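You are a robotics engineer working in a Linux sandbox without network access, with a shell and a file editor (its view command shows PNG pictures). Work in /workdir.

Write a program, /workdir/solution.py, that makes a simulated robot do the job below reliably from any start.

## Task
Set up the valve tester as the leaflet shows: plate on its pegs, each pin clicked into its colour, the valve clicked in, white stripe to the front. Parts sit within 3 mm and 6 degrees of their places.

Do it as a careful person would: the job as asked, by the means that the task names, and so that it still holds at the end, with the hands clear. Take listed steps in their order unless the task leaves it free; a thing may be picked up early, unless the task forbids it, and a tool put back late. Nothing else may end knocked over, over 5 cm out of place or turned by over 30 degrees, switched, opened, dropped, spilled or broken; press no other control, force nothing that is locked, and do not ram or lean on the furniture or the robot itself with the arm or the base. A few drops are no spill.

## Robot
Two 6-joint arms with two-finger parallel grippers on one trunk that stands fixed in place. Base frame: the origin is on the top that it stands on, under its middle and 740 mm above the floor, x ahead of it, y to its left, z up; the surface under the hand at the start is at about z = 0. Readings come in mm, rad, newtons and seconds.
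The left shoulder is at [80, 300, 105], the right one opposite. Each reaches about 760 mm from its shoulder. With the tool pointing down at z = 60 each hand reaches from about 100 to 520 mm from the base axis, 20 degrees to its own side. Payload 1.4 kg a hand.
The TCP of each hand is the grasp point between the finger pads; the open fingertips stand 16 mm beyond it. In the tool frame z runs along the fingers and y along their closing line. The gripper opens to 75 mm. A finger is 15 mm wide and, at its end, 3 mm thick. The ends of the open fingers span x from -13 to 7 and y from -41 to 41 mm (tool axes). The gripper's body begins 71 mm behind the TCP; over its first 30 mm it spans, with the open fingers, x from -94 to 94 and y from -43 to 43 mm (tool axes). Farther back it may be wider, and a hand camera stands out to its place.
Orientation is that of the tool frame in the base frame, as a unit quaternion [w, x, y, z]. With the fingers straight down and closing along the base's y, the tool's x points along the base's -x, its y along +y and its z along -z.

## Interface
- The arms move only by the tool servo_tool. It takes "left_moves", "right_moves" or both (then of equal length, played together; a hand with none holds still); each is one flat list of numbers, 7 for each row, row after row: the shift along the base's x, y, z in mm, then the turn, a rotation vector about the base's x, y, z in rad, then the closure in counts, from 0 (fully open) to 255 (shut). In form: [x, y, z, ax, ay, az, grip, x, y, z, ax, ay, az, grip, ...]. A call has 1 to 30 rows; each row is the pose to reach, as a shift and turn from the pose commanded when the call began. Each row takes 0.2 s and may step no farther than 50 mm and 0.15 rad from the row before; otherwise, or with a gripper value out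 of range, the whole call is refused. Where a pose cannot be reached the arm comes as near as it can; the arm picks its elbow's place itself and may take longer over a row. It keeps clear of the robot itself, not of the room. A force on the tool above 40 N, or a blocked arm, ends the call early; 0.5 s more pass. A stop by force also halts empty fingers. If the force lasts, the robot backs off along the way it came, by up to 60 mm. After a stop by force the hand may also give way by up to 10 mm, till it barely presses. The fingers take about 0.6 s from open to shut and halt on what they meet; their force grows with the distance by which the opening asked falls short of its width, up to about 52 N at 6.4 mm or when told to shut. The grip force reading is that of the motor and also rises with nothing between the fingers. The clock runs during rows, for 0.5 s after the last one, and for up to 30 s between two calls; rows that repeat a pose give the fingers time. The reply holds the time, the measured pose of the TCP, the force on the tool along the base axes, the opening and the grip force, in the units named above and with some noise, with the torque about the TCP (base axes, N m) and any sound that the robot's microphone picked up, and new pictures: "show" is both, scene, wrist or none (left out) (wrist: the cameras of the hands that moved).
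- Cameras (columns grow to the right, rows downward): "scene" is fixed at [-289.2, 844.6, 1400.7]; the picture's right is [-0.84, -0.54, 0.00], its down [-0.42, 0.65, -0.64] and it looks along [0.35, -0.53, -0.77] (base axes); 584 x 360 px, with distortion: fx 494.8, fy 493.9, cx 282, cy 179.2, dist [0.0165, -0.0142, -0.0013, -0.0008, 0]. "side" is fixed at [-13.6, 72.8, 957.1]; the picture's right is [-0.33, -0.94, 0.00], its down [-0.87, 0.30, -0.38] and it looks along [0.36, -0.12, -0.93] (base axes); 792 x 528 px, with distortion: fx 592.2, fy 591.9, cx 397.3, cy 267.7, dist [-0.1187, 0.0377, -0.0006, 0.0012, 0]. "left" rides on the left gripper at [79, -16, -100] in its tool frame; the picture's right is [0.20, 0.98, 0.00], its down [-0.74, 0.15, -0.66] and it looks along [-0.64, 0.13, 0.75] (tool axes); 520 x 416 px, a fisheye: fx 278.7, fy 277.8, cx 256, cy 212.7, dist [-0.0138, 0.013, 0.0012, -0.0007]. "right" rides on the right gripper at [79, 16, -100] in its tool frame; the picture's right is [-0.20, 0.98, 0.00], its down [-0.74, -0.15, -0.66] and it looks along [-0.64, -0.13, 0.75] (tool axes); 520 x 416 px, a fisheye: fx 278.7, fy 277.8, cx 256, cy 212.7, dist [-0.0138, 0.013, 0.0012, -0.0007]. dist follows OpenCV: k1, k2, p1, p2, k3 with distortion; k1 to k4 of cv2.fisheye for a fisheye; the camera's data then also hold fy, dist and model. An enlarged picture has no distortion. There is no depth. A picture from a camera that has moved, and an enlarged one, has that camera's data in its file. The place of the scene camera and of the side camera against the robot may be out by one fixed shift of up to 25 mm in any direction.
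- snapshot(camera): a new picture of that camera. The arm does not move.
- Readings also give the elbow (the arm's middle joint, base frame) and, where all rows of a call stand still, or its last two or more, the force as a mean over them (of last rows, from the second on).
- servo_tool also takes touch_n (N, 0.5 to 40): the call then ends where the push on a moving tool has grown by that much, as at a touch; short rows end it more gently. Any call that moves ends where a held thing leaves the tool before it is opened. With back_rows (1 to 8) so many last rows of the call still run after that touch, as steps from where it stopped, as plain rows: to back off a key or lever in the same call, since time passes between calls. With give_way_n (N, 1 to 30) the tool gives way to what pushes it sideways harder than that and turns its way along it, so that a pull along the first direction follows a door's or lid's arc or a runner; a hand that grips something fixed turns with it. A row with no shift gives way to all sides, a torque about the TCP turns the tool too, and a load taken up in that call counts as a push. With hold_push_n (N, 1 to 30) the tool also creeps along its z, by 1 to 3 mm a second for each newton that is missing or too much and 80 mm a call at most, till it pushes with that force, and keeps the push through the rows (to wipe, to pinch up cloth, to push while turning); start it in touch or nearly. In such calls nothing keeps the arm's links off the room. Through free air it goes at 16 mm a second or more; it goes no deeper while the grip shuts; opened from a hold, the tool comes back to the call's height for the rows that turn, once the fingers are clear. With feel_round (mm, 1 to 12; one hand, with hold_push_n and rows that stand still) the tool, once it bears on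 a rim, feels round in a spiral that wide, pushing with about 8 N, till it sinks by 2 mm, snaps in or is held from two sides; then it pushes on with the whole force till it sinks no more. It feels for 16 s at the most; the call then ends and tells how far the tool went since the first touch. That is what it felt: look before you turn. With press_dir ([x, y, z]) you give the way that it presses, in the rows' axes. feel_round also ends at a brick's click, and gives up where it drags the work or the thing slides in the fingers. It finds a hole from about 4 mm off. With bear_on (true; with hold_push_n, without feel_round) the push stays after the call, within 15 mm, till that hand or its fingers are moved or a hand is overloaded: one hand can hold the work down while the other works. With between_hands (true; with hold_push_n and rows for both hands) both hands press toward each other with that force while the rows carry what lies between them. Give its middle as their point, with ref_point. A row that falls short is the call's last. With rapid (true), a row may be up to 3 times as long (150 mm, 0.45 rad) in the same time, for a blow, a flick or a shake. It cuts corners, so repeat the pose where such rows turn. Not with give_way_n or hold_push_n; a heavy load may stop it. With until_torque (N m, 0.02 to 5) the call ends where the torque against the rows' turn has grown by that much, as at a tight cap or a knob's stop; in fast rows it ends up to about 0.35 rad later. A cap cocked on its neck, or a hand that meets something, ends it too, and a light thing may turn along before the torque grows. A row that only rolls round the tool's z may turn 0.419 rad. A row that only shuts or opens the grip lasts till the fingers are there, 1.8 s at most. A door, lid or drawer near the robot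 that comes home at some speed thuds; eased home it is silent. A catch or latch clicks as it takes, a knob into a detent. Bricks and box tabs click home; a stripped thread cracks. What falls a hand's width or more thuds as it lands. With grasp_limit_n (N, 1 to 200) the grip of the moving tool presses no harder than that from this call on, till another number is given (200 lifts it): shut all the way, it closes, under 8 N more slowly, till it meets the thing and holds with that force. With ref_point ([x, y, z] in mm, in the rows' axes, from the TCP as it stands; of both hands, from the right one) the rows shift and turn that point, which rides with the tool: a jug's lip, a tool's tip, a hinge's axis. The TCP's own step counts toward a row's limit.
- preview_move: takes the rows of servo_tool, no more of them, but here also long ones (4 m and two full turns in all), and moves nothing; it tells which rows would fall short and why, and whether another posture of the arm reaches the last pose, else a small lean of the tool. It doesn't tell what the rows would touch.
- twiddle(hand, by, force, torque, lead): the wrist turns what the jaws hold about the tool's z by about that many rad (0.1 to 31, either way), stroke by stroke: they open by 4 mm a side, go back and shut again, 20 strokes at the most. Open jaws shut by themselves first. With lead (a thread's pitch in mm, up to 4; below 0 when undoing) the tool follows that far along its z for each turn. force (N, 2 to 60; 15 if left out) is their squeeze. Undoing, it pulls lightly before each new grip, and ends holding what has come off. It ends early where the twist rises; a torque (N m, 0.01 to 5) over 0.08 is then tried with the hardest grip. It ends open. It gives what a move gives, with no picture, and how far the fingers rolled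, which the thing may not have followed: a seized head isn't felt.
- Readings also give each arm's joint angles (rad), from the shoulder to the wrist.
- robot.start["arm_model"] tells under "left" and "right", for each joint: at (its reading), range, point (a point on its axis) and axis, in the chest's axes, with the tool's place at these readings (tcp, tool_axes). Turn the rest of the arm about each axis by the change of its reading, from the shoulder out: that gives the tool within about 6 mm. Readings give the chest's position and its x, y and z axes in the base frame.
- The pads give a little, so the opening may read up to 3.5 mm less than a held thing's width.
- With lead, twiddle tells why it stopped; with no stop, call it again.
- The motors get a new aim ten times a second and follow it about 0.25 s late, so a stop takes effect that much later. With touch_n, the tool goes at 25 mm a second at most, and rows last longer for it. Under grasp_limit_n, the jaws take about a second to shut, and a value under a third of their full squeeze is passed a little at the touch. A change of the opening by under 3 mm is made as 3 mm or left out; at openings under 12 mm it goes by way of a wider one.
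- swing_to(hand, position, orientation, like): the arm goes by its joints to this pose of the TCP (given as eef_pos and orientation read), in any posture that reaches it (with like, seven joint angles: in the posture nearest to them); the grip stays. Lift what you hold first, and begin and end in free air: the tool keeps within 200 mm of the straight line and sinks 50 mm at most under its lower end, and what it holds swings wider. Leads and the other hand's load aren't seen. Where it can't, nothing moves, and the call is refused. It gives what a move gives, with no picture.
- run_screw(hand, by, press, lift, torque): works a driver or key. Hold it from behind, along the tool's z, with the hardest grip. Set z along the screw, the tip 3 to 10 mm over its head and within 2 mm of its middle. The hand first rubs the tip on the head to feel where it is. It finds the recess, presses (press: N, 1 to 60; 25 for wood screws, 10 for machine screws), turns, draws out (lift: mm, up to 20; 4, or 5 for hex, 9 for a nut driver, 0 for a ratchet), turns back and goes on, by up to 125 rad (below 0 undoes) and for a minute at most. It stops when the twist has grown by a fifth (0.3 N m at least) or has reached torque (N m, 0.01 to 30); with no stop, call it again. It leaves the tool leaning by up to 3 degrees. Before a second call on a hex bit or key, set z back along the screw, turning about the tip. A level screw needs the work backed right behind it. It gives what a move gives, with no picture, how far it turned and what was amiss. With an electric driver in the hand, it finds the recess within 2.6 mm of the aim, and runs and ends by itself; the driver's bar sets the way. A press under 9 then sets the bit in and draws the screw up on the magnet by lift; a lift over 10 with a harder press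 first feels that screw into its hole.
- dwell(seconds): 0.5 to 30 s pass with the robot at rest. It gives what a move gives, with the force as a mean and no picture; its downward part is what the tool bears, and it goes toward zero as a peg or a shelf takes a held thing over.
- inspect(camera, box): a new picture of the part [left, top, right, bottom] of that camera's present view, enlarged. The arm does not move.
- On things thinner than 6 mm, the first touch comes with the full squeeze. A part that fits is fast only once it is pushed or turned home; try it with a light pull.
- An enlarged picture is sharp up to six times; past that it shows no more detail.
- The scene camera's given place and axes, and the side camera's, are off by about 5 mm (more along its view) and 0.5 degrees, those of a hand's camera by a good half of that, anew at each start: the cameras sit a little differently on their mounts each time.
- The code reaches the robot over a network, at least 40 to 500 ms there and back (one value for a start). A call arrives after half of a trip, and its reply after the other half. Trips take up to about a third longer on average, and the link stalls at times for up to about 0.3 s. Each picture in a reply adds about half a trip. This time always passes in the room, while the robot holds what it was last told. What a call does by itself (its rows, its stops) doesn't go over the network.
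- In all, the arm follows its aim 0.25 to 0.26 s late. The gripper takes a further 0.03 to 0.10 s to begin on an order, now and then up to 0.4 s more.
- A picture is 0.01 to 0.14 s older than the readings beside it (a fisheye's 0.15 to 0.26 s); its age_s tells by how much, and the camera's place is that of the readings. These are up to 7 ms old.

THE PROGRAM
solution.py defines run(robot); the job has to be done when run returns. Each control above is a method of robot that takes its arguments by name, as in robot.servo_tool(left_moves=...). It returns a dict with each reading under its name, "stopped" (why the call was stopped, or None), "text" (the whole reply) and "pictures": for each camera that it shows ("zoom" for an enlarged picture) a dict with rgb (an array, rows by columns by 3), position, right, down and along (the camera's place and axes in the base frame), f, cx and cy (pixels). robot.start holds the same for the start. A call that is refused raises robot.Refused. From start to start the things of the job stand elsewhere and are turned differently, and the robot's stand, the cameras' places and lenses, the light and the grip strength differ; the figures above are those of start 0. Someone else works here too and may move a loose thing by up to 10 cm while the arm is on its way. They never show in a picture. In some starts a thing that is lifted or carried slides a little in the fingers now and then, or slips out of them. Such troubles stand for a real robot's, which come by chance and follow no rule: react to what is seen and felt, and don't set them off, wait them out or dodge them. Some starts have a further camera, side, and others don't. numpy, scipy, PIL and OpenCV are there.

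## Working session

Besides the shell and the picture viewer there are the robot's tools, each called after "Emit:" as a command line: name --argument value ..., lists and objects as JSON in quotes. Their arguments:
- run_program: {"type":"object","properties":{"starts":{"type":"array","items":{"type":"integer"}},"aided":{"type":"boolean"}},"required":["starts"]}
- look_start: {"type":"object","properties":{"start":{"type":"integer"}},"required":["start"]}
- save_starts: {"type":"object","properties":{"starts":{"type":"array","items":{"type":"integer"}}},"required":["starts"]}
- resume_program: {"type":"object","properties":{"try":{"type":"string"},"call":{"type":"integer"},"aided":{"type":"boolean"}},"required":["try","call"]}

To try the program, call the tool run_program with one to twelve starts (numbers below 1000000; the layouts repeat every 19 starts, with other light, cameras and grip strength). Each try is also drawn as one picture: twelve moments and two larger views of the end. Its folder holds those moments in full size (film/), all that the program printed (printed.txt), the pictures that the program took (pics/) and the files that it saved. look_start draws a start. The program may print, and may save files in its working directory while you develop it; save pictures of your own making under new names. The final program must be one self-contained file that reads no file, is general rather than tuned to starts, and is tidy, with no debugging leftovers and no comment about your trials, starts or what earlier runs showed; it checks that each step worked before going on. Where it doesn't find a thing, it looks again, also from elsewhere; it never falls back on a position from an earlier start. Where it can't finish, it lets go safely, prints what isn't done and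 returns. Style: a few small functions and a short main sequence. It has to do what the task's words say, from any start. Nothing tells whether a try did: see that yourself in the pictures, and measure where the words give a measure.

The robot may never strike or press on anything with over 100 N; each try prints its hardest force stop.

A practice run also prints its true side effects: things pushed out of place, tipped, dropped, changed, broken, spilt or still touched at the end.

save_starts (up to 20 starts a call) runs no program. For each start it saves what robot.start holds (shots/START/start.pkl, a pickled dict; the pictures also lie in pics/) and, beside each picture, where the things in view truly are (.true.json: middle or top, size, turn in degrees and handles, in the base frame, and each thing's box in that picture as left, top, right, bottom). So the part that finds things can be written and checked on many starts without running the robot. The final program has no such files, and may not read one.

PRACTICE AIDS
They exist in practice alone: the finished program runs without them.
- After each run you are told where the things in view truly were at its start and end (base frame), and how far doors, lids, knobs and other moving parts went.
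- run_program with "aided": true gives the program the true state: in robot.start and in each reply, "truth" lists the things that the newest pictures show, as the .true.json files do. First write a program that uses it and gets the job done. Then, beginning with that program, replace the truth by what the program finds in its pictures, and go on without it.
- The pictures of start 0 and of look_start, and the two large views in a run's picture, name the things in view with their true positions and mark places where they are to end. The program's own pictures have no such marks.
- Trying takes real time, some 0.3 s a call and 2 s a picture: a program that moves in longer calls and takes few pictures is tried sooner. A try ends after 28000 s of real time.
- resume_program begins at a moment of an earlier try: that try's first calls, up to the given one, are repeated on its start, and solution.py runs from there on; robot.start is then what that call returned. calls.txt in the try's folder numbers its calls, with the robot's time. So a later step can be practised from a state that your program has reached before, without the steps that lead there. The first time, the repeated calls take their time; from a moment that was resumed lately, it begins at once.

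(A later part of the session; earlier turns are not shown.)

```bash
cd /workdir && cat src/30_arm.py src/40_kit.py
```

```text
# ---------------------------------------------------------------- arms

UPPER_ARM, FOREARM, WRIST_LINK, ELBOW_CRANK = 264.0, 252.2, 74.2, 0.240
WRIST_TO_TCP = rot(Y, np.pi) @ pose((44.6, 0, 165.8))
JOINT_LIMITS = np.array([[-2.58, -1.53, 0.5, -1.53, -1.53, -2.05], [2.58, 2.05, 3.05, 1.53, 1.53, 2.05]])
ERROR_SIZES = np.r_[0.02, 0.015, 0.015, 0.05, 0.05, 0.03, 4, 4, 4, 0.006, 0.006, 0.006, 2, 2, 1]
STIFFNESS = np.array([80, 80, 80, 10, 10, 10])      # N m / rad
FINGER_TIP, FINGER_HALF = 16, 6
HAND_SPACE = [prism(-30, 36, 20, (28, 44), (-22, 0)), prism(-150, -15, 22, (98, 46), (3, 0)),
              prism(-330, -130, 75, at=(-45, 0))]      # what the other hand has to stay out of


def finger_balls(opening, sides=(-1, 1), faces=(0, 1)):
    """The fingers as balls in the tool frame; they grow away from the tips, to leave room there."""
    return np.array([(x, side * (opening / 2 + face * min(2.6 + 0.1 * back + 0.003 * back**2, 22)), FINGER_TIP - back, 0.03 * back)
                     for back in (0, 4, 8, 13, 19, 26, 34, 44, 58, 73) for side in sides for face in faces
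                     for x in np.linspace(FINGER_HALF, -FINGER_HALF - back * (0.72 + back / 135), 3 + int(back**0.5))])


class Arm:
    """One arm with its camera. Its poses are true ones: the readings less the errors found so far."""
    latest = None

    def __init__(self, robot, side):
        self.robot, self.side = robot, side
        self.base = np.array(robot.start["chest position"]) + robot.start["arm_model"][side]["point"][0] * (X + Y)
        self.body = [prism(0, 150, 50, at=self.base[:2]), prism(0, 900, 60)]      # its own foot, and the trunk
        self.errors = np.zeros(15)      # joint zeros, camera shift and turn, base shift
        self.fix = None                 # undoes what is left of them at the place where the hand is at work
        self.tcp_seen = None            # where the camera sees the TCP, in its own frame
        self.snapped = self.fell_short = False
        self.lens = robot.start["pictures"][side]
        self.grip, self.load, self.held = 0, None, None     # closure, the part held, its pose in the tool
        Arm.latest = robot.start
        self.given_mount = inv(self.reading()) @ camera_pose(self.lens)
        self.park = hand_pose((300, self.base[1], 250), 0, 30 * DEG)

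    def forward(self, q):
        swing, shoulder, elbow, wrist, lean, roll = np.moveaxis(q, -1, 0)
        fore, tilt = shoulder + elbow - ELBOW_CRANK, np.pi - shoulder - elbow - wrist
        out = 20 + UPPER_ARM * np.sin(shoulder) + FOREARM * np.sin(fore) + WRIST_LINK * np.sin(tilt)
        up = UPPER_ARM * np.cos(shoulder) + FOREARM * np.cos(fore) - WRIST_LINK * np.cos(tilt)
        return (pose(self.base) @ rot(Z, swing) @ pose(np.stack([out, 0 * up, up], -1))
                @ rot(Y, -tilt) @ rot(X, lean) @ rot(Z, roll) @ WRIST_TO_TCP)

    def joints(self, T):
        wrist = pose(-self.base) @ T @ inv(WRIST_TO_TCP)
        swing = heading_of(place(wrist))
        wrist = rot(Z, -swing) @ wrist
        tilt = np.arctan2(-wrist[..., 0, 2], wrist[..., 2, 2])
        lean = np.arcsin(np.clip(-wrist[..., 1, 2], -1, 1))
        roll = np.arctan2(wrist[..., 1, 0], wrist[..., 1, 1])
        out, up = wrist[..., 0, 3] - 20 - WRIST_LINK * np.sin(tilt), wrist[..., 2, 3] + WRIST_LINK * np.cos(tilt)
        bend = np.arccos(np.clip((out**2 + up**2 - UPPER_ARM**2 - FOREARM**2) / (2 * UPPER_ARM * FOREARM), -1, 1))
        shoulder = np.arctan2(out, up) - np.arctan2(FOREARM * np.sin(bend), UPPER_ARM + FOREARM * np.cos(bend))
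        elbow = bend + ELBOW_CRANK
        return np.stack([swing, shoulder, elbow, np.pi - tilt - shoulder - elbow, lean, roll], -1)

    def slack(self, q):
        """What the joints stand off their readings: wrong zeros, and the sag under the arm's weight."""
        upper, hand = np.sin(q[..., 1:2]), np.sin(q[..., 1:4].sum(-1, keepdims=True))
        sag = upper * (0, 1.05, 0, 0, 0, 0) + hand * (0, 1.1, 0, 0.6, 0, 0) + (0, -0.9, 0.8, 0.6, 0, 0)
        return self.errors[:6] + sag * DEG

    def offset(self):
        return (pose() if self.fix is None else self.fix) @ pose(self.errors[12:])

    def true_pose(self, q):
        return self.offset() @ self.forward(q + self.slack(q))

    def motor_angles(self, T):
        q = self.joints(inv(self.offset()) @ T)
        return q - self.slack(q - self.slack(q))

    def margin(self, T):
        """How far the joints stay from their ends."""
        q = self.motor_angles(T)
        return np.minimum(q - JOINT_LIMITS[0], JOINT_LIMITS[1] - q).min(-1)

    def reading(self):
        w, x, y, z = Arm.latest[self.side + "_orientation"]
        return pose(Arm.latest[self.side + "_eef_pos"], Rotation.from_quat([x, y, z, w]).as_rotvec())

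    def tool(self):
        return self.true_pose(self.joints(self.reading()))

    def mount(self):
        return self.given_mount @ pose(self.errors[6:9], self.errors[9:12])

    def width(self):
        return Arm.latest[self.side + "_gripper_width"]

    def balls(self, opening):
        """The hand, with the space that its fingers close over, as balls in the tool frame."""
        body = [(x, y, -77, 18) for x in (-79, -56, -33, -9) for y in (-30, 0, 30)]
        wrist = [(-45, 0, z, 36) for z in (-110, -140, -170, -200)]
        lens = place(self.given_mount)
        camera = [(*(lens + (8, 0, -12) + corner), 10) for corner in brick((-7, 7), (-7, 7), (-7, 7))]
        stalk = [(x, lens[1] * x / 80, -118, 14) for x in (0, 20, 40, 60)]
        return np.vstack([finger_balls(opening), finger_balls(0, [0], [0]), body, wrist, camera, stalk])

    def rows(self, steps):
        return {self.side + "_moves": [float(v) for step in steps for v in (*step, self.grip)]}

    def can_play(self, steps):
        return "fall short" not in self.robot.preview_move(**self.rows(steps))["text"]

    def reaches(self, T, spare=6):
        """Whether the hand can come down to a pose clear of the robot's body; near the body, the robot is asked."""
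        if clearance(T, self.balls(0), self.body) > 64 + spare:
            return True
        nearer = pose(spare * unit((self.base - place(T)) * (1, 1, 0))) @ T
        descent = self.motor_angles(raised(nearer, np.array([45, 30, 15, 0])))
        way = np.r_[np.linspace(self.joints(self.reading()), descent[0], 6)[1:-1], descent]
        return self.can_play(change(self.reading(), self.forward(way)))

    def play(self, steps, **options):
        """Runs rows given as shifts and turns from the present command."""
        try:
            Arm.latest = self.robot.servo_tool(**self.rows(steps), **options)
        except self.robot.Refused as refusal:
            raise Trouble(f"a move of the {self.side} arm was refused: {refusal}") from None
        self.snapped |= "snap" in str(Arm.latest.get("heard"))
        self.fell_short = "out of reach" in Arm.latest["text"]
        if Arm.latest["stopped"]:
            raise Trouble(f"the {self.side} arm stopped: {Arm.latest['stopped']}")

    def follow(self, path):
        for first in range(0, len(path), 30):
            stretch = path[first:first + 30]
            self.play(change(self.reading(), self.forward(self.motor_angles(stretch))))
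            if length(place(self.tool()) - place(stretch[-1])) > 40:
                raise Trouble(f"the {self.side} arm falls short")

    def line(self, goal, pace=20):
        """Straight to the goal, so many mm a row."""
        start = self.tool()
        step = change(start, goal)
        rows = int(max(length(step[:3]) / pace, length(step[3:]) / 0.08)) + 1
        self.follow(changed(start, np.minimum(np.arange(1, rows + 2) / rows, 1)[:, None] * step))

    def arc(self, q0, q1):
        """The poses on the way between two postures when all joints turn evenly."""
        far = length(change(self.true_pose(q0), self.true_pose(q1)) / (28, 28, 28, 0.11, 0.11, 0.11))
        rows = int(max(far, abs(q1 - q0).max() / 0.07)) + 1
        return self.true_pose(np.linspace(q0, q1, rows + 1)[1:].clip(JOINT_LIMITS[0] + 0.06, JOINT_LIMITS[1] - 0.06))

    def lower(self, goal, landing=False):
        """Comes down to a pose in ever shorter steps, as the joints stick and slip; returns how high it ends.

        After a landing, or where it is held up, it takes back what the command has got ahead of the hand.
        """
        lead = np.zeros(6)
        while (height := change(goal, self.tool())[2]) > 1.2 and lead[2] < (24 if landing else 18):
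            stage = raised(goal, min((0.45 if landing else 0.3) * height - 1, height - 2.5))
            self.line(stage, 3 + height / 8)
            lead += change(stage, self.tool())
        if height > 1.2 and self.fell_short:
            raise Trouble(f"the {self.side} hand cannot reach down")
        if height > 1.2 or landing and lead[2] > 4:
            self.play(np.outer((0.25, 0.5, 0.75, 0.9, 0.9), lead))
        return height

    def hop(self, goal):
        """Goes up and comes down anew, which frees the joints and so takes the tool over the goal."""
        self.follow(raised(goal, np.array([8, 14, 14, 11, 8, 6, 4, 4])))

    def settle(self, goal):
        for tries_left in (2, 1, 0):
            if self.lower(goal) > 3.5:
                raise Trouble(f"something blocks the {self.side} hand")
            miss = change(self.tool(), goal)
            if tries_left and (length(miss[:2]) > 1.5 or miss[2] > 2 or length(miss[3:]) > 2 * DEG):
                self.hop(goal)
            else:
                return

    def push(self, forces):
        """Pushes the load straight down, harder and harder, till it snaps in; then takes the push off.

        Each joint is set off by what it will give under the force, so that nothing pushes sideways.
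        """
        q = self.joints(self.reading())
        levers = change(self.forward(q) @ self.held, self.forward(q + np.eye(6) / 1000) @ self.held)[:, 2]

        def steps(old, new):
            poses = self.forward(q - np.outer(np.linspace(old, new, 4 + abs(new - old) // 5), levers / STIFFNESS))
            return change(poses[0], np.r_[poses[1:], poses[-1:]])
        force = 0
        for harder in forces:
            if self.snapped or Arm.latest[self.side + "_ft_force"][2] > 29 or not self.can_play(steps(force, harder)):
                break
            self.play(steps(force, harder))
            force = harder
        self.play(steps(force, 0))

    def set_opening(self, width, **options):
        self.grip = int(np.clip(round(255 * (1 - width / 75)), 0, 255))
        self.play(np.zeros((3, 6)), **options)

    def look(self, point, radius):
        """An enlarged picture of what lies within the radius of a point."""
        local = apply(inv(self.tool() @ self.mount()), point)
        f, (rows, columns) = self.lens["f"], self.lens["rgb"].shape[:2]
        middle = (self.lens["cx"], self.lens["cy"]) + unit(local[:2]) * np.arctan2(length(local[:2]), local[2]) * f
        half = np.clip(f * np.arctan2(radius, length(local)), 30, 150)
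        middle = np.clip(middle, half, (columns - half, rows - half))
        box = [int(v) for v in (*(middle - half), *(middle + half))]
        picture = self.robot.inspect(camera=self.side, box=box)["pictures"]["zoom"]
        q = self.joints(camera_pose(picture) @ inv(self.given_mount))
        view = View(picture, self.true_pose(q) @ self.mount())
        view.joints, view.tool = q, self.true_pose(q)
        return view

    def sight_fingers(self):
        """Finds the open fingers in the camera's picture, which tells how the camera sits on the hand."""
        view = self.look(apply(self.tool(), 6 * Z), 54)
        fingers = [(np.array([(x, side * (self.width() / 2 + face * (2.45 + 0.19 * back)), FINGER_TIP - back)
                              for back in (0, 24) for face in (0, 1) for x in (FINGER_HALF, -5.5 - 0.8 * back)]), dark)
                   for side in (-1, 1)]
        seen, score = fit(fingers, [view], view.tool, (3, 3, 3, 0, 0, 0), 600)
        if score > 0.42:
            self.tcp_seen = place(inv(view.camera) @ seen)

    def watching(self, point, heading, elevation, distance, above):
        """The tool pose from which the camera sees a point at such an angle above the fingertips."""
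        lens = place(self.mount())
        tool = hand_pose(point, heading, np.pi / 2 - elevation - np.arctan2(lens[0], -lens[2]) + above)
        sight = (rot(Z, heading) @ rot(Y, elevation))[..., :3, 0]
        return pose(-sight * np.expand_dims(distance, -1) - tool[..., :3, :3] @ lens) @ tool


# ---------------------------------------------------------------- the kit
# The tester's frame lies on the middle of its jack block, x to the back, y to the left.

BOARD, PANEL, BLOCK_TOP = 11, 79, 95
PLATE_THICK, CUP_HEIGHT, HOLDER_HEIGHT = 3, 20, 16
JACKS = brick((-26, 0, 26), (-65, -39, -13, 13, 39, 65), (0,))
PEGS, SOCKET_AT = ((30, -85), (30, 85)), (88, -78)
SLOTS = {"blue": (-26, 39), "red": (26, 65), "yellow": (-26, -65), "green": (26, -39), "black": (-26, -13)}
SOCKET = [(lathe([(17, -16), (17, -2), (16, -1)], SOCKET_AT), None), (lathe([(4.2, -1)], SOCKET_AT), shaded)]
SOCKET += [(lathe([(1.55, -1)], SOCKET_AT + 8.77 * np.array([np.cos(a), np.sin(a)])), shaded)
           for a in np.arange(22.5, 360, 45) * DEG]
CUP = [(lathe([(8, -20), (8, 0)]), pale), (lathe([(8, 0)]), white), (lathe([(2.6, 0)]), None)]
HOLDER = [(lathe([(17, -16), (17, 0)]), pale), (lathe([(17, 0)]), None), (lathe([(11, 0)]), None)]
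TESTER_SOLIDS = [prism(-84, -13, half=(90, 125), at=(35, 0)), prism(-16, 0, half=(42, 95)),
                 prism(-16, -1, 17, at=SOCKET_AT), *(prism(0, 10, 3, at=at) for at in PEGS)]
LEAFLET_SOLIDS = placed(pose((185, 0, -BLOCK_TOP), 16 * DEG * Y), [prism(0, 300, half=(100, 240), at=(100, 0))])
HEADINGS = np.arange(0, 360, 15) * DEG
CLICK_PUSHES = range(12, 45, 5)     # newtons
UPRIGHT, LEANING, LYING = (3, 3, 1.5, 0, 0, 0), (2, 2, 1.5, 0.1, 0.1, 0), (1.5, 4, 4, 0.2, 0, 0)


def lying(point, heading):
    """The pose of a part on its side: its z is level, its x points down."""
    return pose(point) @ rot(Z, heading) @ rot(Y, np.pi / 2)


def upright(T):
    return T[2, 2] > 0.7


def pinch(point, heading, tilt, below):
    """The tool pose that takes a point between the fingers, their lowest corner so far below it."""
    depth = (below - FINGER_HALF * abs(np.sin(tilt))) / np.cos(tilt)
    return hand_pose(point, heading, tilt) @ pose(np.multiply.outer(depth - FINGER_TIP, Z))


def seated(held):
    """Where a round part comes to lie in the tool when the fingers close on it: its axis midway between them."""
    axis = held[..., :3, 2]
    nearest = place(held) - axis * (place(held) * axis).sum(-1, keepdims=True)
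    return pose(nearest * (X + Z), np.cross(axis, unit(axis * (X + Z)))) @ pose(-nearest) @ held


def grips_from_above(height, below, tilts, best_tilt):
    """Grips of an upright round part, in its frame, and how well each is liked."""
    heading, tilt = every(HEADINGS, tilts)
    return pinch(height * Z, heading, tilt * DEG, below), -abs(tilt - best_tilt) / 30


class Part:
    """What is known of a part: where it is and how clearly it was seen there, where it was taken, where it goes."""
    pose = origin = target = None
    score, cameras, faintest, clicks = 0, 2, 0.3, True

    def aim(self, bench):
        """Chooses the goal to suit how the part lies."""

    def firm(self, grips):
        """Which of the grips hold well enough to guide the part in."""
        return True

    def tester_in(self, view, tester, reach):
        """The tester's pose by the landmark at this part's place, which tells only the shift across the view."""
        steps = np.arange(-reach, reach + 1, 3)
        starts = pose(brick(steps, steps, (0,)) @ view.camera[:3, :3].T) @ tester
        seen, score = best(fit(self.landmark, [view], T, (1.5, 1.5, 1.5, 0, 0, 0), 100) for T in starts)
        shift, sight = place(seen) - place(tester), unit(place(self.target) - place(view.camera))
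        return pose(shift - sight * (shift @ sight)) @ tester if score > self.least + 0.1 else None


class Plate(Part):
    name, goal, spins, depth = "plate", pose(), [0], 10
    thickness, opening, pushes, height, seat, stands = 16, 34, [6], 19, 0, 1.5
    shape = exposed = [(brick((-42, 42), (-95, 95), (PLATE_THICK,)), None),
                       *((lathe([(9.5, PLATE_THICK)], at), PAINTS[colour]) for colour, at in SLOTS.items()),
                       *((lathe([(2.6, PLATE_THICK)], at), None) for at in SLOTS.values()),
                       *((lathe([(3.4, PLATE_THICK)], at), None) for at in PEGS)]
    solids = [prism(0, PLATE_THICK, half=(42, 95)), prism(0, 19, 8)]
    balls = brick(np.linspace(-42, 42, 7), np.linspace(-95, 95, 14), (1.5,), (1.5,))
    middle, size, elevation, least = 0, 105, 40, 0.45
    cameras, clicks, in_hand = 1, False, (4, 4, 4, 0.03, 0.05, 0.05)

    def tester_in(self, view, tester, reach):
        seen, count = find_jacks(view)
        return seen if count >= 16 else None

    def guesses(self, view, area):
        seen = {colour: spots(view, PAINTS[colour], area + PLATE_THICK * Z, 9) for colour in ("red", "green", "blue")}
        for one, other in combinations(seen, 2):
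            span = np.subtract(SLOTS[other], SLOTS[one])
            for a, b in product(seen[one], seen[other]):
                if abs(length((b - a)[:2]) - length(span)) < 10:
                    yield pose(a, Z * (heading_of(b - a) - heading_of(span))) @ pose(-np.r_[SLOTS[one], PLATE_THICK])

    def spread(self, T):
        return 4, 4, 3, 0.02, 0.02, 0.04

    def shown(self, T):
        return self.shape

    def grips(self, T):
        return grips_from_above(14, 9, (0, 10, 20, 30), 20)

    def resting(self, points, headings):
        return pose(points + BOARD * Z) @ rot(Z, headings)


class Pin(Part):
    spins, depth = HEADINGS, 19
    thickness, opening, pushes, height, seat, stands = 12, 21, CLICK_PUSHES, 24, 7, 10
    solids = [prism(0, 24, 6), prism(-19, 0, 2)]
    balls = np.array([(0, 0, z, 6 if z > 0 else 2) for z in (-17, -11, -5, 5, 12, 19)])
    middle, size, elevation, least = 0, 30, 25, 0.45
    in_hand, faintest = (3.5, 1.2, 3.5, 0.02, 0.1, 0.02), 0.19

    def __init__(self, colour):
        self.name, self.paint, self.goal = colour + " pin", PAINTS[colour], pose((*SLOTS[colour], PLATE_THICK))
        body, shaft = lathe([(6, 0), (6, 22), (5, 24)]), lathe([(2, 0), (2, -17), (0.6, -19)])
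        self.shape, self.shiny = [(body, self.paint), (shaft, brass)], glossy(self.paint)
        self.exposed = [(lathe([(6, 0), (6, 9)]), self.shiny), (shaft, None)]
        self.sunk = [(body, self.shiny), (body, None)]
        self.landmark = [(lathe([(radius, PLATE_THICK)], SLOTS[colour]), None) for radius in (9.5, 3.2, 2.5)]

    def guesses(self, view, area):
        if self.target is not None:
            yield from raised(self.target, np.array([6, 14]))
            yield from self.target @ rot(Z, HEADINGS[::2]) @ rot(Y, 28 * DEG) @ pose(15 * Z)     # leaning in its hole
        for point in spots(view, self.paint, area + (CUP_HEIGHT + 12) * Z, 7):
            if point[2] < PANEL:
                yield pose(point - 12 * Z)
        for point, heading in product(spots(view, self.paint, area + 6 * Z, 7), HEADINGS[::2]):
            yield lying(point, heading) @ pose(-12 * Z)

    def spread(self, T):
        return UPRIGHT if T[2, 2] > 0.99 else LEANING if upright(T) else LYING

    def shown(self, T):
        if not upright(T):
            return self.shape
        return [self.shape[0], CUP[0]] if T[2, 3] < PANEL else self.sunk

    def grips(self, T):
        if upright(T):
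            return grips_from_above(16, 8, (15, 25, 35, 45), 25)
        along, heading, skew, tilt = every((-19, -16, -12, -8, 9, 13, 17, 21, 24, 26), (0, 180), (-30, -15, 0, 15, 30),
                                           (-33, -25, -15, 0, 15, 30, 40))
        grips = inv(lying((0, 0, 0), 0)) @ pinch(np.outer(along, X), (heading + skew) * DEG, tilt * DEG, 5)
        free = clearance(grips, finger_balls(self.opening), self.solids) > 1.5
        return grips[free], (-abs(along - 9) / 20 - abs(tilt) / 100 - abs(skew) / 15)[free]

    def firm(self, grips):
        return abs(apply(grips, 13 * Z)[:, 2] - 11) < 9

    def resting(self, points, headings):
        return lying(points + (BOARD + 6) * Z, headings)


class Valve(Part):
    name, depth, thickness, opening, height = "valve", 15, 41, 64, 75
    shape = [(lathe([(15.7, 0), (15.7, 20)]), PAINTS["red"]),
             (lathe([(14, 22), (20.3, 52), (20.3, 60), (13.5, 75)]), None),
             (lathe([(13.1 * np.cos(a), 84 + 10.5 * np.sin(a)) for a in np.linspace(0, 1.5, 6)]), dark)]
    stripe = (brick((-16.2,), (-1.7, 1.7), (0, 19)), pale)
    solids = [prism(-16, 20, 17), prism(20, 94, 21)]
    balls = np.array([(0, 0, z, r) for z, r in ((-11, 4), (-4, 10), (10, 17), (30, 18), (55, 21), (80, 15))])
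    middle, size, elevation, least = 25, 60, 22, 0.37
    in_hand, holder = (3, 1.5, 3, 0.02, 0.06, 0.05), None

    def aim(self, bench):
        """Its goal is the socket. After a fall it first goes into its holder, and is turned there till the stripe shows."""
        if upright(self.pose) and self.holder is None:
            self.holder = pose((*place(self.pose)[:2], BOARD + HOLDER_HEIGHT))
        if upright(self.pose) and any(self.turn_to_stripe(view) for view in bench.views_round(self)):
            self.goal, self.spins, self.landmark = pose((*SOCKET_AT, -1)), [0], SOCKET
            self.exposed, self.pushes, self.seat, self.stands = self.shown(self.pose), CLICK_PUSHES, 7, 7
        elif self.holder is not None:
            self.aim_at_holder(bench, heading_of(self.pose[:, 0]) + HEADINGS[6:13] if upright(self.pose) else HEADINGS)
        else:
            raise Trouble("the valve lies on its side, and its holder is not known")

    def aim_at_holder(self, bench, spins):
        self.goal, self.spins = inv(bench.tester) @ self.holder, spins
        self.landmark = [(apply(self.goal, corners), paint) for corners, paint in HOLDER]
        self.exposed, self.pushes, self.seat, self.stands = self.shape, [], 0, 4

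    def guesses(self, view, area):
        for point in spots(view, PAINTS["red"], area + (HOLDER_HEIGHT + 10) * Z, 16, 2):
            yield fit(self.shape, [view], pose(point - 10 * Z), (6, 6, 2, 0.04, 0.04, 0), 500)[0]
        for height, dip in ((16, -5 * DEG), (24, 4 * DEG)):      # flat, or with its base on the holder
            for point, heading in product(spots(view, PAINTS["red"], area + height * Z, 16, 2), HEADINGS):
                yield lying(point, heading) @ rot(Y, dip) @ pose(-8 * Z)

    def turn_to_stripe(self, view):
        """Turns the pose to where the view shows a pale line with red on both sides; tells whether it does."""
        turns = rot(Z, np.arange(360) * DEG)
        turned = fit(self.shape, [view], self.pose, (3, 3, 2, 0, 0, 0))[0] @ turns
        facing = unit(apply(inv(turned), place(view.camera))[:, :2])[:, 0] < -0.3
        lines = apply(turned, brick((-16,), (0,), (6, 10, 14)))
        line, red = (view.sample(lines, paint)[1].mean(1) for paint in (pale, PAINTS["red"]))
        stripe = gaussian_filter(facing * line * np.minimum(np.roll(red, 14), np.roll(red, -14)), 3, mode="wrap")
        if stripe.max() > 0.5:
            self.pose = self.pose @ turns[stripe.argmax()]
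        return stripe.max() > 0.5

    def spread(self, T):
        return (3, 3, 2, 0.04, 0.04, 0.08) if upright(T) else (1.5, 4, 4, 0.1, 0.03, 0)

    def shown(self, T):
        return [*self.shape, self.stripe] if upright(T) else self.shape

    def grips(self, T):
        if upright(T):
            return grips_from_above(83, 8, (20, 30, 40), 30)
        along, heading, tilt = every((10, 56, 82), (0, 180), np.arange(-50, 51, 10))
        grips = inv(lying((0, 0, 0), 0)) @ pinch(np.outer(along, X), heading * DEG, tilt * DEG, 10)
        return grips, -2 * abs(grips[:, 2, 2] + 0.5)

    def resting(self, points, headings):
        if upright(self.pose):
            return self.pose @ rot(Z, HEADINGS)
        return lying(points + (BOARD + 16) * Z, headings) @ rot(Y, -5 * DEG)
```

```bash
cd /workdir && cat src/50_tester.py src/60_bench.py
```

```text
# ---------------------------------------------------------------- the tester and the arms' errors

def jack_spots(view):
    """Middles of the bright brass rings on a dark ground."""
    light = view.rgb[..., :2].mean(2)
    ground = cv2.medianBlur(light.astype(np.uint8), 21).astype(np.float32)
    rise = np.clip((light - ground) / (0.6 * ground + 25), 0, 1)
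    brass = (rise > 0.5) & (view.rgb[..., 2] < 0.85 * view.rgb[..., 0]) & (ground < 140)
    found = []
    for border in cv2.findContours(brass.astype(np.uint8), cv2.RETR_EXTERNAL, cv2.CHAIN_APPROX_NONE)[0]:
        hull = cv2.convexHull(border)
        if 15 < cv2.contourArea(hull) < 3000:
            disc = cv2.fillConvexPoly(np.zeros_like(light), hull, 1)
            m = cv2.moments(np.maximum(cv2.dilate(disc, None) * rise, cv2.erode(disc, None)))
            found.append((m["m10"] / m["m00"], m["m01"] / m["m00"]))
    return np.array(found).reshape(-1, 2)


def match_jacks(points):
    """For each jack the index of its point, or -1; the points lie roughly as seen from above."""
    best, grid = np.full(len(JACKS), -1), JACKS[:, :2].copy()
    for middle in points:
        for a, b in permutations(points[abs(length(points - middle) - 26) < 8], 2):
            axes = np.array([a - middle, b - middle]) / 26
            if np.linalg.det(axes) < 0.6 or axes[1, 1] < 0.3:
                continue
            guess = middle + (grid - (0, 13)) @ axes
            for tolerance in (6, 4, 2):
                misses = length(guess[:, None] - points)
                hit = misses.min(1) < tolerance
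                warp = cv2.findHomography(grid[hit], points[misses.argmin(1)[hit]])[0] if hit.sum() > 8 else None
                if warp is None:
                    break
                guess = cv2.perspectiveTransform(grid[None], warp)[0]
            else:
                if hit.sum() > (best >= 0).sum():
                    best = np.where(hit, misses.argmin(1), -1)
    return best


def find_jacks(view):
    """The tester's pose as this view has it and how many jacks bear that out; None and 0 without any."""
    pixels = jack_spots(view)
    points = view.on_level(pixels, BLOCK_TOP)[:, :2]
    index = match_jacks(points)
    seen = index >= 0
    if not seen.any():
        return None, 0
    (cos, _, x), (sin, _, y) = cv2.estimateAffinePartial2D(JACKS[seen, :2], points[index[seen]], method=cv2.LMEDS)[0]
    guess = pose((x, y, BLOCK_TOP), Z * np.arctan2(sin, cos))
    best = least_squares(lambda s: (view.project(apply(changed(guess, s), JACKS[seen])) - pixels[index[seen]]).ravel(),
                         np.zeros(6), x_scale=(1, 1, 1, 0.01, 0.01, 0.01), loss="soft_l1", f_scale=0.2)
    return changed(guess, best.x), (length(best.fun.reshape(-1, 2)) < 1).sum()


def calibrate(sightings, tester):
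    """Finds the errors that make each arm's sightings (joints, tester in the camera) agree; returns the tester."""
    def take(values):
        for arm, errors in zip(sightings, values[3:].reshape(len(sightings), -1)):
            arm.errors = errors * ERROR_SIZES
        return pose((*values[:2], BLOCK_TOP), Z * values[2])

    def misfit(values):
        T = take(values)
        misses = [change(T, arm.true_pose(np.array(q)) @ arm.mount() @ np.array(seen))
                  for arm, (q, seen) in ((arm, zip(*pairs)) for arm, pairs in sightings.items())]
        fingers = [apply(arm.mount(), arm.tcp_seen) / 0.4 for arm in sightings if arm.tcp_seen is not None]
        return np.r_[(np.vstack(misses) / (0.8, 0.8, 0.8, 0.003, 0.003, 0.003)).ravel(), np.ravel(fingers), values[3:]]

    start = np.r_[tester[:2, 3], heading_of(tester[:, 0]), np.ravel([arm.errors / ERROR_SIZES for arm in sightings])]
    return take(least_squares(misfit, start, loss="soft_l1", f_scale=2).x)


# ---------------------------------------------------------------- the bench: what stands where, and moving about it

JACK_VIEWS = ((0, 42, 300, 18), (-45, 45, 230, 20), (-25, 50, 210, 25), (0, 25, 250, 22), (20, 50, 220, 28),
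              (40, 40, 240, 22))     # heading and elevation (degrees), distance, angle above the fingertips
REGIONS = ((30, 250), (10, -240), (20, 0), (-110, 130), (-110, -130), (30, 400), (30, -400))
LIFTS, TABLE = (0, 0.1, 0.2, 0.35, 0.55), prism(-50, BOARD, 2000)


class Bench:
    def __init__(self, robot):
        self.arms = Arm(robot, "left"), Arm(robot, "right")
        self.parts = [Plate(), *(Pin(colour) for colour in SLOTS), Valve()]
        self.tester, self.cups, self.done = None, [], []
        self.setbacks, self.chance = 0, np.random.default_rng(0)

    def other(self, arm):
        return self.arms[arm is self.arms[0]]

    def nearest_arms(self, point):
        return sorted(self.arms, key=lambda arm: length(point - arm.base))

    def whim(self, shape):
        """Chance that enters the choices after a setback, so that a new try is not the same try."""
        return self.chance.normal(size=shape) * 0.2 * min(self.setbacks, 3)

    def solids(self, leave_out=None):
        """All that stands about, but for the arms."""
        solids = [*self.arms[0].body, self.arms[1].body[0]]
        if self.tester is not None:
            solids += placed(self.tester, TESTER_SOLIDS + LEAFLET_SOLIDS)
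        solids += [prism(0, BOARD + CUP_HEIGHT, 8, at=cup[:2]) for cup in self.cups]
        if self.parts[-1].holder is not None:
            solids += placed(self.parts[-1].holder, [prism(-HOLDER_HEIGHT, 0, 17)])
        for part in self.parts:
            if part.pose is not None and part not in (leave_out, *(arm.load for arm in self.arms)):
                solids += placed(part.pose, part.solids)
        return solids

    def area(self, middle, reach):
        """A table of points on whatever is uppermost round a place: tester, board or table."""
        x, y = np.meshgrid(*np.add.outer(apply(inv(self.tester), middle)[:2], np.arange(-reach, reach, 2.0)))
        block_top = BLOCK_TOP + PLATE_THICK * (self.parts[0] in self.done)
        z = np.select([(abs(x) < 42) & (abs(y) < 95), (abs(x - 35) < 90) & (abs(y) < 125),
                       (abs(x - 32) < 140) & (abs(y) < 370)], [block_top, PANEL, BOARD])
        return apply(self.tester, np.stack([x, y, z - BLOCK_TOP], -1))

    def route(self, arm, goal):
        """The swing between poses over the hand and over the goal, where these are in tight places; or None."""
        balls, heights = arm.balls(arm.width()), np.arange(0, 121, 12)
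        if arm.load:
            balls = np.r_[balls, np.c_[apply(arm.held, arm.load.balls[:, :3]), arm.load.balls[:, 3]]]
        solids = [*self.solids(), *placed(self.other(arm).tool(), HAND_SPACE), TABLE]
        above = raised(np.array([arm.tool(), goal])[:, None], heights)
        freedom = np.minimum(clearance(above, balls, solids), 16) - 100 * (arm.margin(above) < 0.05) - heights / 30
        return free_swing(arm, above[(0, 1), freedom.argmax(1)], balls, solids)

    def go(self, arm, goal):
        arm.fix = None
        swing = self.route(arm, goal)
        if swing is None:
            raise Trouble(f"no free way for the {arm.side} arm")
        if not np.allclose(swing[0], arm.tool()):
            arm.line(swing[0], 12)
        arm.follow(swing[1:])
        if not np.allclose(swing[-1], goal):
            arm.line(goal, 10)

    def find_tester(self):
        """Looks at the jacks from many sides with both hands, and calibrates the arms on them."""
        for arm in self.arms:
            arm.line(raised(arm.tool(), 25))
            self.go(arm, arm.park)
            arm.sight_fingers()
        sightings, guesses = {}, [np.array((x, y, BLOCK_TOP)) for x in (300, 380, 230) for y in (0, -110, 110)]
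        for arm in self.arms:
            while self.tester is None:
                if not guesses:
                    raise Trouble("the tester is not to be seen")
                self.tester = self.sight_jacks(arm, guesses.pop(0), JACK_VIEWS[0], 170)[1]
            for manner in JACK_VIEWS:
                if arm.tcp_seen is None:
                    arm.sight_fingers()
                view, seen = self.sight_jacks(arm, place(self.tester), manner, 105)
                if seen is not None:
                    sightings.setdefault(arm, []).append((view.joints, inv(view.camera) @ seen))
                    self.tester = calibrate(sightings, self.tester)
            self.go(arm, arm.park)
            if len(sightings.get(arm, [])) < 3:
                raise Trouble(f"the {arm.side} camera does not make out the jacks")

    def sight_jacks(self, arm, point, manner, radius):
        heading, elevation, distance, above = np.array(manner) * (-np.sign(arm.base[1]) * DEG, DEG, 1, DEG)
        station = arm.watching(point, heading_of(point - arm.base) + heading, elevation, distance, above)
        if arm.margin(station) < 0.04:
            return None, None
        with suppress(Trouble):     # wherever the hand gets to, its view may serve
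            self.go(arm, station)
        for _ in range(2):
            view = arm.look(point, radius)
            seen, count = find_jacks(view)
            if count >= 16:
                return view, seen
            if count:
                point, radius = place(seen), 120
        return None, None

    def watch(self, arm, point, elevation, distance, leave_out, across=(), booked=(), headings=HEADINGS):
        """Takes the camera to where it has a free view of a point.

        Its line of sight should cross those from other eyes, and it keeps away from poses booked for the other hand.
        """
        heading, tilt, far, above = every(headings, (-24, -12, -6, 0, 8, 18), (0.6, 0.75, 0.9, 1, 1.15, 1.35), (16, 24, 32))
        poses = arm.watching(point, heading, np.maximum(elevation + tilt, 16) * DEG, distance * far, above * DEG)
        booked, balls = np.array([self.other(arm).tool(), *booked]), self.other(arm).balls(30)
        solids = [*self.solids(), *(solid for T in booked for solid in placed(T, HAND_SPACE)), TABLE]
        liking = -abs(tilt) / 25 - (tilt / 25)**4 - 2 * abs(far - 1) - 4 * ramp(far, 0.9, 0.4) - abs(above - 24) / 60
        liking += ramp(arm.margin(poses), 0, 0.3) - length(place(poses) - place(arm.tool())) / 500 + self.whim(len(poses))
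        for eye in across:
            liking += 2.5 * np.minimum(abs(np.sin(heading - heading_of(point - eye))), 0.9)
        eyes, near = place(poses @ arm.mount())[:, None], point + brick((-4, 4), (-4, 4), (3,))
        liking += 3 * in_sight(eyes, near, self.solids(leave_out)).mean(1)
        poses = poses[np.argsort(-liking)]
        for T in poses[arm.margin(poses) > 0.06]:
            apart = clearance(booked, balls, placed(T, HAND_SPACE)).min() > 3
            if apart and clearance(T, arm.balls(75), solids) > 20 and self.route(arm, T) is not None:
                self.go(arm, T)
                return arm.set_opening(75) if arm.grip else None
        raise Trouble(f"the {arm.side} camera has nowhere to look from")

    def two_views(self, point, radius, elevation, distance, leave_out=None):
        arm, views = self.nearest_arms(point)[0], []
        self.park(self.other(arm))
        for _ in range(2):
            self.watch(arm, point, elevation, distance, leave_out, [place(view.camera) for view in views])
            views.append(arm.look(point, radius))
        return views

    def views_round(self, part):
        """Views of a part, first from where the camera is, then from the other sides that it can get to."""
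        middle = apply(part.pose, (0, 0, part.middle))
        arm = self.nearest_arms(middle)[0]
        yield arm.look(middle, part.size)
        for side in np.array([[0, -15, 15], [90, 75, 60], [-90, -75, -60]]) * DEG:
            with suppress(Trouble):
                self.watch(arm, middle, 40, 250, part, headings=heading_of(middle - arm.base) + side)
                yield arm.look(middle, part.size)

    def park(self, arm):
        if length(place(arm.tool()) - place(arm.park)) > 30:
            self.go(arm, arm.park)

    def spot(self, part, views, area, known, hints=()):
        """The part's likeliest pose in an area, as one view shows it and the other bears it out, and its score."""
        taken, found = [solid for one in known for solid in placed(one.pose, one.solids)], []
        for view, other in permutations(views):
            fits = [fit(part.shown(T), [view], T, part.spread(T), 100) for T in (*hints, *part.guesses(view, area))]
            fits = [(T, score) for T, score in fits if gaps(apply(T, (0, 0, part.height / 2)), taken) > 4]
            for T, score in sorted(fits, key=lambda one: -one[1])[:3]:
                found.append((T, 0.7 * score + 0.3 * fit(part.shown(T), [other], T, part.spread(T), 100)[1]))
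        return best(found)

    def note(self, views, area, known):
        """Notes the cups that the views show in an area, and the parts that are not known or clearer elsewhere."""
        for part in (one for one in self.parts if one not in known):
            T, score = self.spot(part, views, area, known)
            same = part.pose is not None and T is not None and length(place(T) - place(part.pose)) < 10
            if score > max(part.least - 0.08, part.score - (0.2 if same else 0.05)):
                part.pose, part.score = T, score
                if isinstance(part, Pin) and upright(T):
                    self.note_cup(place(T))
        for view in views:
            for point in spots(view, white, area + CUP_HEIGHT * Z, 7, 10):
                cup, score = fit(CUP, [view], pose(point), UPRIGHT)
                if score > 0.62:
                    self.note_cup(place(cup))

    def note_cup(self, point):
        if point[2] < PANEL:
            self.cups = [cup for cup in self.cups if length(cup - point) > 14] + [point]

    def survey(self, region):
        middle = self.area(apply(self.tester, (*region, 0)), 2)[1, 1]
        views, area = self.two_views(middle, 180, 58, 310), self.area(middle, 150)
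        if abs(region[1]) > 125:
            area = np.where(area[..., 2:] < PANEL - 1, area, np.nan)
        self.note(views, area, self.done)

    def study(self, part):
        """Looks closely where a part was last seen, and at what stands round it; tells whether it is there."""
        middle = apply(part.pose, (0, 0, part.middle))
        views = self.two_views(middle, part.size + 30, part.elevation + 27, 160 + 2 * part.size, part)
        area = self.area(middle, part.size + 25)
        T, score = self.spot(part, views, area, self.done, [part.pose])
        if score < part.least:
            part.pose, part.score = None, 0
            return False
        for view in views:      # each view is a few mm out; make them agree on the part
            seen, share = fit(part.shown(T), [view], T, np.multiply(part.spread(T), (1, 1, 1, 0, 0, 0)))
            view.camera = pose((place(T) - place(seen)) * (share > 0.35)) @ view.camera
        part.pose, part.score = T, score
        self.note(views, area, [*self.done, part])
        return True

    def find(self, part):
        """Finds a part, searching outwards from where it was last seen."""
        last = apply(inv(self.tester), place(part.pose))[:2] if part.pose is not None else (30, 0)
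        if part.pose is not None and self.study(part):
            return
        for region in sorted(REGIONS, key=lambda region: length(np.subtract(region, last))):
            self.survey(region)
            if part.pose is not None and self.study(part):
                return
        raise Trouble(f"the {part.name} is not to be seen")


def in_sight(eyes, points, solids):
    """Whether the lines from the eyes to the points are free."""
    lines = points[..., None, :] + (eyes - points)[..., None, :] * np.linspace(0.03, 0.9, 36)[:, None]**1.3
    return gaps(lines, solids).min(-1) > 1.5


def free_swing(arm, ends, balls, solids):
    """A swing between two poses, lifted at the shoulder or by way of the parking place as the things about need."""
    (q0, q1), wanted, ways = arm.motor_angles(ends), min(20, clearance(ends, balls, solids).min() - 3), []
    for detour, lifts in product(([], [arm.motor_angles(arm.park)]), sorted(product(LIFTS, LIFTS), key=sum)):
        up0, up1 = ([q - lift * np.eye(6)[1]] if lift else [] for q, lift in zip((q0, q1), lifts))
        postures = [q0, *up0, *detour, *up1, q1]
        path = np.vstack([arm.arc(a, b) for a, b in zip(postures, postures[1:])] + [ends[1:]])
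        from_ends = length(place(path)[:, None] - place(ends)).min(1)
        room = clearance(path, balls, solids)
        ways.append(((room - np.minimum(wanted + 0.25 * from_ends, 20)).min() - 5 * len(detour), room.min(), path))
        if ways[-1][0] > -5 * len(detour):
            break
    _, room, path = max(ways, key=lambda way: way[0])
    return np.r_[ends[:1], path] if room > min(wanted, 0) - 3 else None
```

```bash
cd /workdir && cat src/70_plan.py
```

```text
# ---------------------------------------------------------------- choosing grips

LIFT = 30


def comfort(arm, poses, opening, solids, least_room=1):
    """How well the hand can come down to each pose, 3 at best; minus infinity where it cannot."""
    flat, balls = poses.reshape(-1, 4, 4), arm.balls(opening)
    margin = np.minimum(arm.margin(flat), arm.margin(raised(flat, LIFT)))
    lowest = flat[:, 2, 3] + (flat[:, 2, :3] @ balls[:, :3].T - balls[:, 3]).min(-1)
    room = np.where((margin > 0.07) & (lowest > np.minimum(flat[:, 2, 3] - FINGER_TIP, BOARD) - 1), 6.0, -np.inf)
    for height in (0, 8, 18, LIFT):
        free = room > least_room
        room[free] = np.minimum(room[free], clearance(raised(flat[free], height), balls, solids))
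    ease = np.where(room > least_room, room / 3 + ramp(margin, 0, 0.35), -np.inf)
    ease[room > least_room] -= 2 * ramp(clearance(flat[room > least_room], balls, arm.body), 55, 0)
    return ease.reshape(poses.shape[:-2])


def picking(bench, arm, part, least_room):
    """The grips in which the arm can take a part, and how well it gets there with the part in its camera's view."""
    grips, liking = part.grips(part.pose)
    solids = [(raised(middle, -5 * (middle[2, 3] + sizes[2] < part.pose[2, 3])), sizes)      # what bears it is no hindrance
              for middle, sizes in bench.solids(part)]
    liking = liking + comfort(arm, part.pose @ grips, part.opening, solids, least_room) + bench.whim(len(grips))
    possible = [index for index in np.flatnonzero(np.isfinite(liking)) if arm.reaches(part.pose @ grips[index])]
    grips, liking = grips[possible], liking[possible]
    if possible:
        eyes = place(raised(part.pose @ grips, 15) @ arm.mount())
        seen = in_sight(eyes[:, None], apply(part.pose, np.outer((2, 12, 22), Z)) + 3 * Z, solids).mean(1)
        squeezed = part.pose @ grips @ seated(inv(grips))
        liking += 4 * seen * ramp(unit(eyes - place(part.pose))[:, 2], 0, 0.45)
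        liking += np.minimum(clearance(squeezed, part.balls, solids), 0)
    return grips, liking


def homing(bench, arm, part, grips):
    """The part's possible goal poses, and for each grip how well each can be reached and watched."""
    goals, solids = bench.tester @ part.goal @ rot(Z, part.spins), bench.solids(part)
    tools = goals @ grips[:, None]
    ease = comfort(arm, tools, part.opening, solids) + bench.whim(len(goals))
    possible = np.isfinite(ease)
    eyes = place(raised(tools[possible], part.depth) @ arm.mount())
    steepness = unit(eyes - place(goals[0]))[:, 2]
    watched = (steepness < np.cos(32 * DEG)) & in_sight(eyes, place(goals[0]) + 3 * Z, solids)
    headroom = ramp(arm.margin(raised(tools[possible], part.depth + 45)), 0, 0.12)
    ease[possible] += np.where(watched, ramp(steepness, 0, 0.3) + 2 * headroom - 2, -np.inf)
    return goals, ease


def resting_places(bench, arm, part):
    """Free places on the board, first those where the part can best be taken in a grip that serves for its goal."""
    x, y, heading = every(np.arange(-80, 150, 25), np.sign(arm.base[1]) * np.arange(160, 350, 25), HEADINGS)
    rests, solids = part.resting(apply(bench.tester, np.c_[x, y, 0 * x]) * (1, 1, 0), heading), bench.solids(part)
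    on_board = abs(apply(inv(bench.tester) @ rests, part.balls[:, :3])[..., :2] - (32, 0)) < (128, 358)
    rests = rests[on_board.all((1, 2)) & (clearance(rests, part.balls, solids) > 14)]
    if not len(rests):
        return
    grips, liking = part.grips(rests[0])
    liking = liking + homing(bench, arm, part, grips)[1].max(1)
    next_grips = grips[np.argsort(-liking)[:np.clip(np.isfinite(liking).sum(), 1, 12)]]
    tools = rests[:, None] @ next_grips
    ease = comfort(arm, tools, part.opening + 14, solids) - 2 * ramp(length(place(tools) - arm.base), 230, 130)
    liking = ease.max(1).clip(-5) + bench.whim(len(rests)) - length(place(rests) - place(part.pose)) / 200
    for index in np.argsort(-liking)[:300]:
        if arm.reaches(tools[index, ease[index].argmax()], spare=18):
            yield rests[index]


def plan(bench, part):
    """The arm, its grip, and a place to lay the part down first if no grip serves for the goal as well."""
    hides_the_jacks = isinstance(part, Plate) and part.pose[2, 3] > PANEL
    for least_room in (2.5, 0.5, -2):
        choices = []
        for arm in bench.nearest_arms(place(part.pose)):
            grips, picks = picking(bench, arm, part, least_room)
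            if len(grips):
                holds = inv(seated(inv(grips)))
                both = np.where(part.firm(holds), picks + homing(bench, arm, part, holds)[1].max(1), -np.inf)
                if np.isfinite(both).any() and not hides_the_jacks:
                    return arm, grips[both.argmax()], None
                choices.append((arm, grips, holds, picks))
        for arm, grips, holds, picks in choices:
            for rest in resting_places(bench, arm, part):
                both = 2 * picks + comfort(arm, rest @ holds, part.opening, bench.solids(part))
                if np.isfinite(both).any() and arm.reaches(rest @ holds[both.argmax()]):
                    return arm, grips[both.argmax()], rest
    raise Trouble(f"no grip reaches the {part.name}")
```

```bash
cd /workdir && cat src/80_skills.py src/90_main.py
```

```text
# ---------------------------------------------------------------- handling

def pick(bench, arm, part, grip):
    """Comes down on a part, looking again on the way, grips it and lifts it."""
    bench.park(bench.other(arm))
    arm.set_opening(part.opening)
    bench.go(arm, raised(part.pose @ grip, LIFT + 8))
    if not any([look_again(arm, part, grip, height) for height in (LIFT - 4, 14)]):
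        raise Trouble(f"the {part.name} is not where it was")
    arm.settle(part.pose @ grip)
    arm.load, arm.held, part.origin = part, seated(inv(arm.tool()) @ part.pose), part.pose
    arm.set_opening(0, grasp_limit_n=200 if upright(part.pose) else 20)
    check_hold(arm)
    arm.line(raised(arm.tool(), LIFT + 8), 6)
    arm.set_opening(0, grasp_limit_n=200)
    check_hold(arm)


def look_again(arm, part, grip, height):
    """From so high over the grip, puts the part's pose right; tells whether the part is seen."""
    arm.settle(raised(part.pose @ grip, height))
    view = arm.look(apply(part.pose, (0, 0, part.middle)), part.size + 5)
    seen, score = fit(part.shown(part.pose), [view], part.pose, np.multiply(part.spread(part.pose), 0.6), 400)
    if score > part.faintest:
        part.pose = seen
    return score > part.faintest


def check_hold(arm):
    if not 1.5 < arm.width() < arm.load.thickness + 2:
        part, arm.load = arm.load, None
        arm.set_opening(part.opening)
        raise Trouble(f"the {part.name} is not between the fingers")


def let_go(bench, arm):
    """Opens as wide as there is room for, and draws the fingers back before they rise."""
    part, solids = arm.load, bench.solids()
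    widths = arm.width() + part.opening - part.thickness + np.array([2, 6, 10, 14])
    arm.set_opening(max(widths, key=lambda w: min(clearance(arm.tool(), finger_balls(w), solids), 3) + w / 10))
    arm.load, part.pose = None, arm.tool() @ arm.held
    arm.line(arm.tool() @ pose(-14 * Z), 4)
    arm.line(raised(arm.tool(), LIFT), 6)


def lay_down(bench, arm, rest):
    if isinstance(arm.load, Valve) and upright(rest):      # its holder is too narrow to be met blindly
        arm.load.aim_at_holder(bench, heading_of(rest[:, 0]) + np.array([-10, 0, 10]) * DEG)
        return insert(bench, arm, arm.load)
    tool = rest @ inv(arm.held)
    bench.go(arm, raised(tool, LIFT))
    check_hold(arm)
    arm.lower(raised(tool, 8))
    arm.lower(raised(tool, -2), landing=True)
    let_go(bench, arm)


def look_at_goal(arm, part):
    return arm.look(place(part.target) + (part.height + part.depth) / 2 * Z, part.size + 12)


def take_bearings(bench, arm, part):
    """A view of the part's place and what is over it; unless it is too flat, the landmarks there put the arm's pose right."""
    view = look_at_goal(arm, part)
    if arm.fix is None or unit(place(view.camera) - place(part.target))[2] > np.sin(13 * DEG):
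        seen = part.tester_in(view, bench.tester, 6 if arm.fix is None else 1.5)
        if seen is not None:
            fix = bench.tester @ inv(seen)
            arm.fix, view.camera = fix if arm.fix is None else fix @ arm.fix, fix @ view.camera
    if arm.fix is None:
        raise Trouble(f"the {arm.side} camera does not make out the place of the {part.name}")
    return view


def measure(bench, arm, part):
    """Sees where the held part is, which may have slid in the fingers; returns its shift and turn from its goal."""
    check_hold(arm)
    views = [take_bearings(bench, one, part) for one in (bench.other(arm), arm)[:part.cameras]]
    holes = (-np.inf, -np.inf, -change(part.target, arm.tool() @ arm.held)[2])
    shape = [(apply(arm.held, np.maximum(corners, holes)), paint) for corners, paint in part.exposed]
    seen, score = best(fit(shape, views, arm.tool(), np.multiply(part.in_hand, scale), 600) for scale in (0.4, 1))
    if score < 0.25:
        raise Trouble(f"the {part.name} is not to be made out in the fingers")
    part.pose = seen @ arm.held
    arm.held = inv(arm.tool()) @ part.pose
    return change(part.target, part.pose)


def line_up(bench, arm, part):
    """Brings the held part to just over its holes."""
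    hover = raised(part.target, part.depth + 3)
    arm.lower(raised(hover, 9) @ inv(arm.held))
    measure(bench, arm, part)
    for _ in range(6):
        arm.lower(hover @ inv(arm.held))
        off = measure(bench, arm, part)
        aside = length(off[:2]) + part.size * abs(off[5]) * (len(part.spins) == 1)
        if aside < 1.2 and length(off[3:5]) < 2 * DEG or off[2] < part.depth - 4:
            return
        arm.hop(pose(0.3 * off[:3] * (1, 1, 0)) @ hover @ inv(arm.held))


def high_over(arm, part):
    """The tool pose that holds the part well over its place, as high as the joints allow."""
    tools = raised(part.target @ inv(arm.held), part.depth + np.array([45, 36, 27, 18, 11]))
    return tools[np.minimum(arm.margin(tools), 0.07).argmax()]


def bring_over(bench, arm, part):
    """Sets the other hand's camera to watch the part's place, and carries the part there."""
    goals, ease = homing(bench, arm, part, inv(arm.held)[None])
    if ease.max() == -np.inf:
        raise Trouble(f"the {part.name} cannot reach its place in this grip")
    part.target, watcher = goals[ease.argmax()], bench.other(arm)
    low, high = part.target @ inv(arm.held), high_over(arm, part)
    bench.watch(watcher, place(part.target), part.elevation, 220 + part.size, part, [place(low @ arm.mount())], (low, high))
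    take_bearings(bench, watcher, part)
    bench.go(arm, high)
    if part.cameras == 2:
        take_bearings(bench, arm, part)


def insert(bench, arm, part):
    """Guides the held part into its holes and lets go of it there.

    A hand that comes from above pushes it home; one that holds it from the side only makes it stand.
    """
    bring_over(bench, arm, part)
    arm.snapped = False
    for _ in range(4):
        line_up(bench, arm, part)
        if part.seat + arm.lower(raised(part.target, part.seat) @ inv(arm.held), landing=True) < part.depth - 4:
            from_above = arm.tool()[2, 2] < -np.cos(52 * DEG)
            arm.push(part.pushes if from_above else np.minimum(part.pushes[:1], 7))
            if arm.snapped or measure(bench, arm, part)[2] < part.stands:
                return let_go(bench, arm)
        arm.line(high_over(arm, part), 4)
    raise Trouble(f"the {part.name} does not find its way in")


def in_place(bench, arm, part):
    """Tells whether the part, now let go, is seen in its place, and has clicked if it has to."""
    views = [look_at_goal(one, part) for one in (bench.other(arm), arm)[:part.cameras]]
    spread, looser = np.array([(1.5, 1.5, 2, 0.02, 0.02, 0.03), (0.1, 0.1, 0, 0.004, 0.004, 0)])
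    part.pose, score = best(fit(part.shown(part.target), views, raised(part.target, proud), spread + proud * looser)
                            for proud in (0, 5, 10, 15))
    off = change(part.target, part.pose)
    near = length(off[:2]) < 2.8 + arm.snapped and off[2] < 1.5 + 2 * arm.snapped and length(off[3:]) < 5.5 * DEG
    return score > part.least and near and (arm.snapped or not part.clicks)


def back_off(bench, put_back):
    """Takes a held part back over where it came from, or puts it down there, and draws the other hand away."""
    for arm in bench.arms:
        with suppress(Trouble):
            if arm.load or arm.tool()[2, 3] < 140:
                arm.line(raised(arm.tool(), LIFT), 6)
        if arm.width() < 1.5:
            arm.load = None
    for arm in sorted(bench.arms, key=lambda arm: arm.load is not None):
        with suppress(Trouble):
            if arm.load and put_back:
                lay_down(bench, arm, arm.load.origin)
            bench.go(arm, raised(arm.load.origin, LIFT + 8) @ inv(arm.held) if arm.load else arm.park)


def advance(bench, part):
    """Takes a part to its place, or first to where it can be gripped better; tells whether it is home."""
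    arm = next((arm for arm in bench.arms if arm.load), None)
    if arm is None:
        bench.find(part)
        part.aim(bench)
        arm, grip, rest = plan(bench, part)
        pick(bench, arm, part, grip)
        if rest is not None:
            lay_down(bench, arm, rest)
            return False
    insert(bench, arm, part)
    return in_place(bench, arm, part)


def install(bench, part):
    """Gets a part into its place, beginning anew where a step does not work."""
    bench.setbacks = 0
    for attempt in range(16):
        try:
            if advance(bench, part):
                return bench.done.append(part)
            bench.setbacks += attempt > 1
        except Trouble as trouble:
            print(f"Setback: {trouble}.")
            bench.setbacks += 1
            back_off(bench, put_back=bench.setbacks % 3 == 0)
    raise Trouble(f"the {part.name} will not go into its place")


def run(robot):
    bench = Bench(robot)
    try:
        bench.find_tester()
        for region in REGIONS[:2]:
            with suppress(Trouble):
                bench.survey(region)
        for part in bench.parts:
            install(bench, part)
    except Trouble as trouble:
        print(f"Stopped: {trouble}. Not in place:", ", ".join(p.name for p in bench.parts if p not in bench.done))
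    back_off(bench, put_back=True)
```

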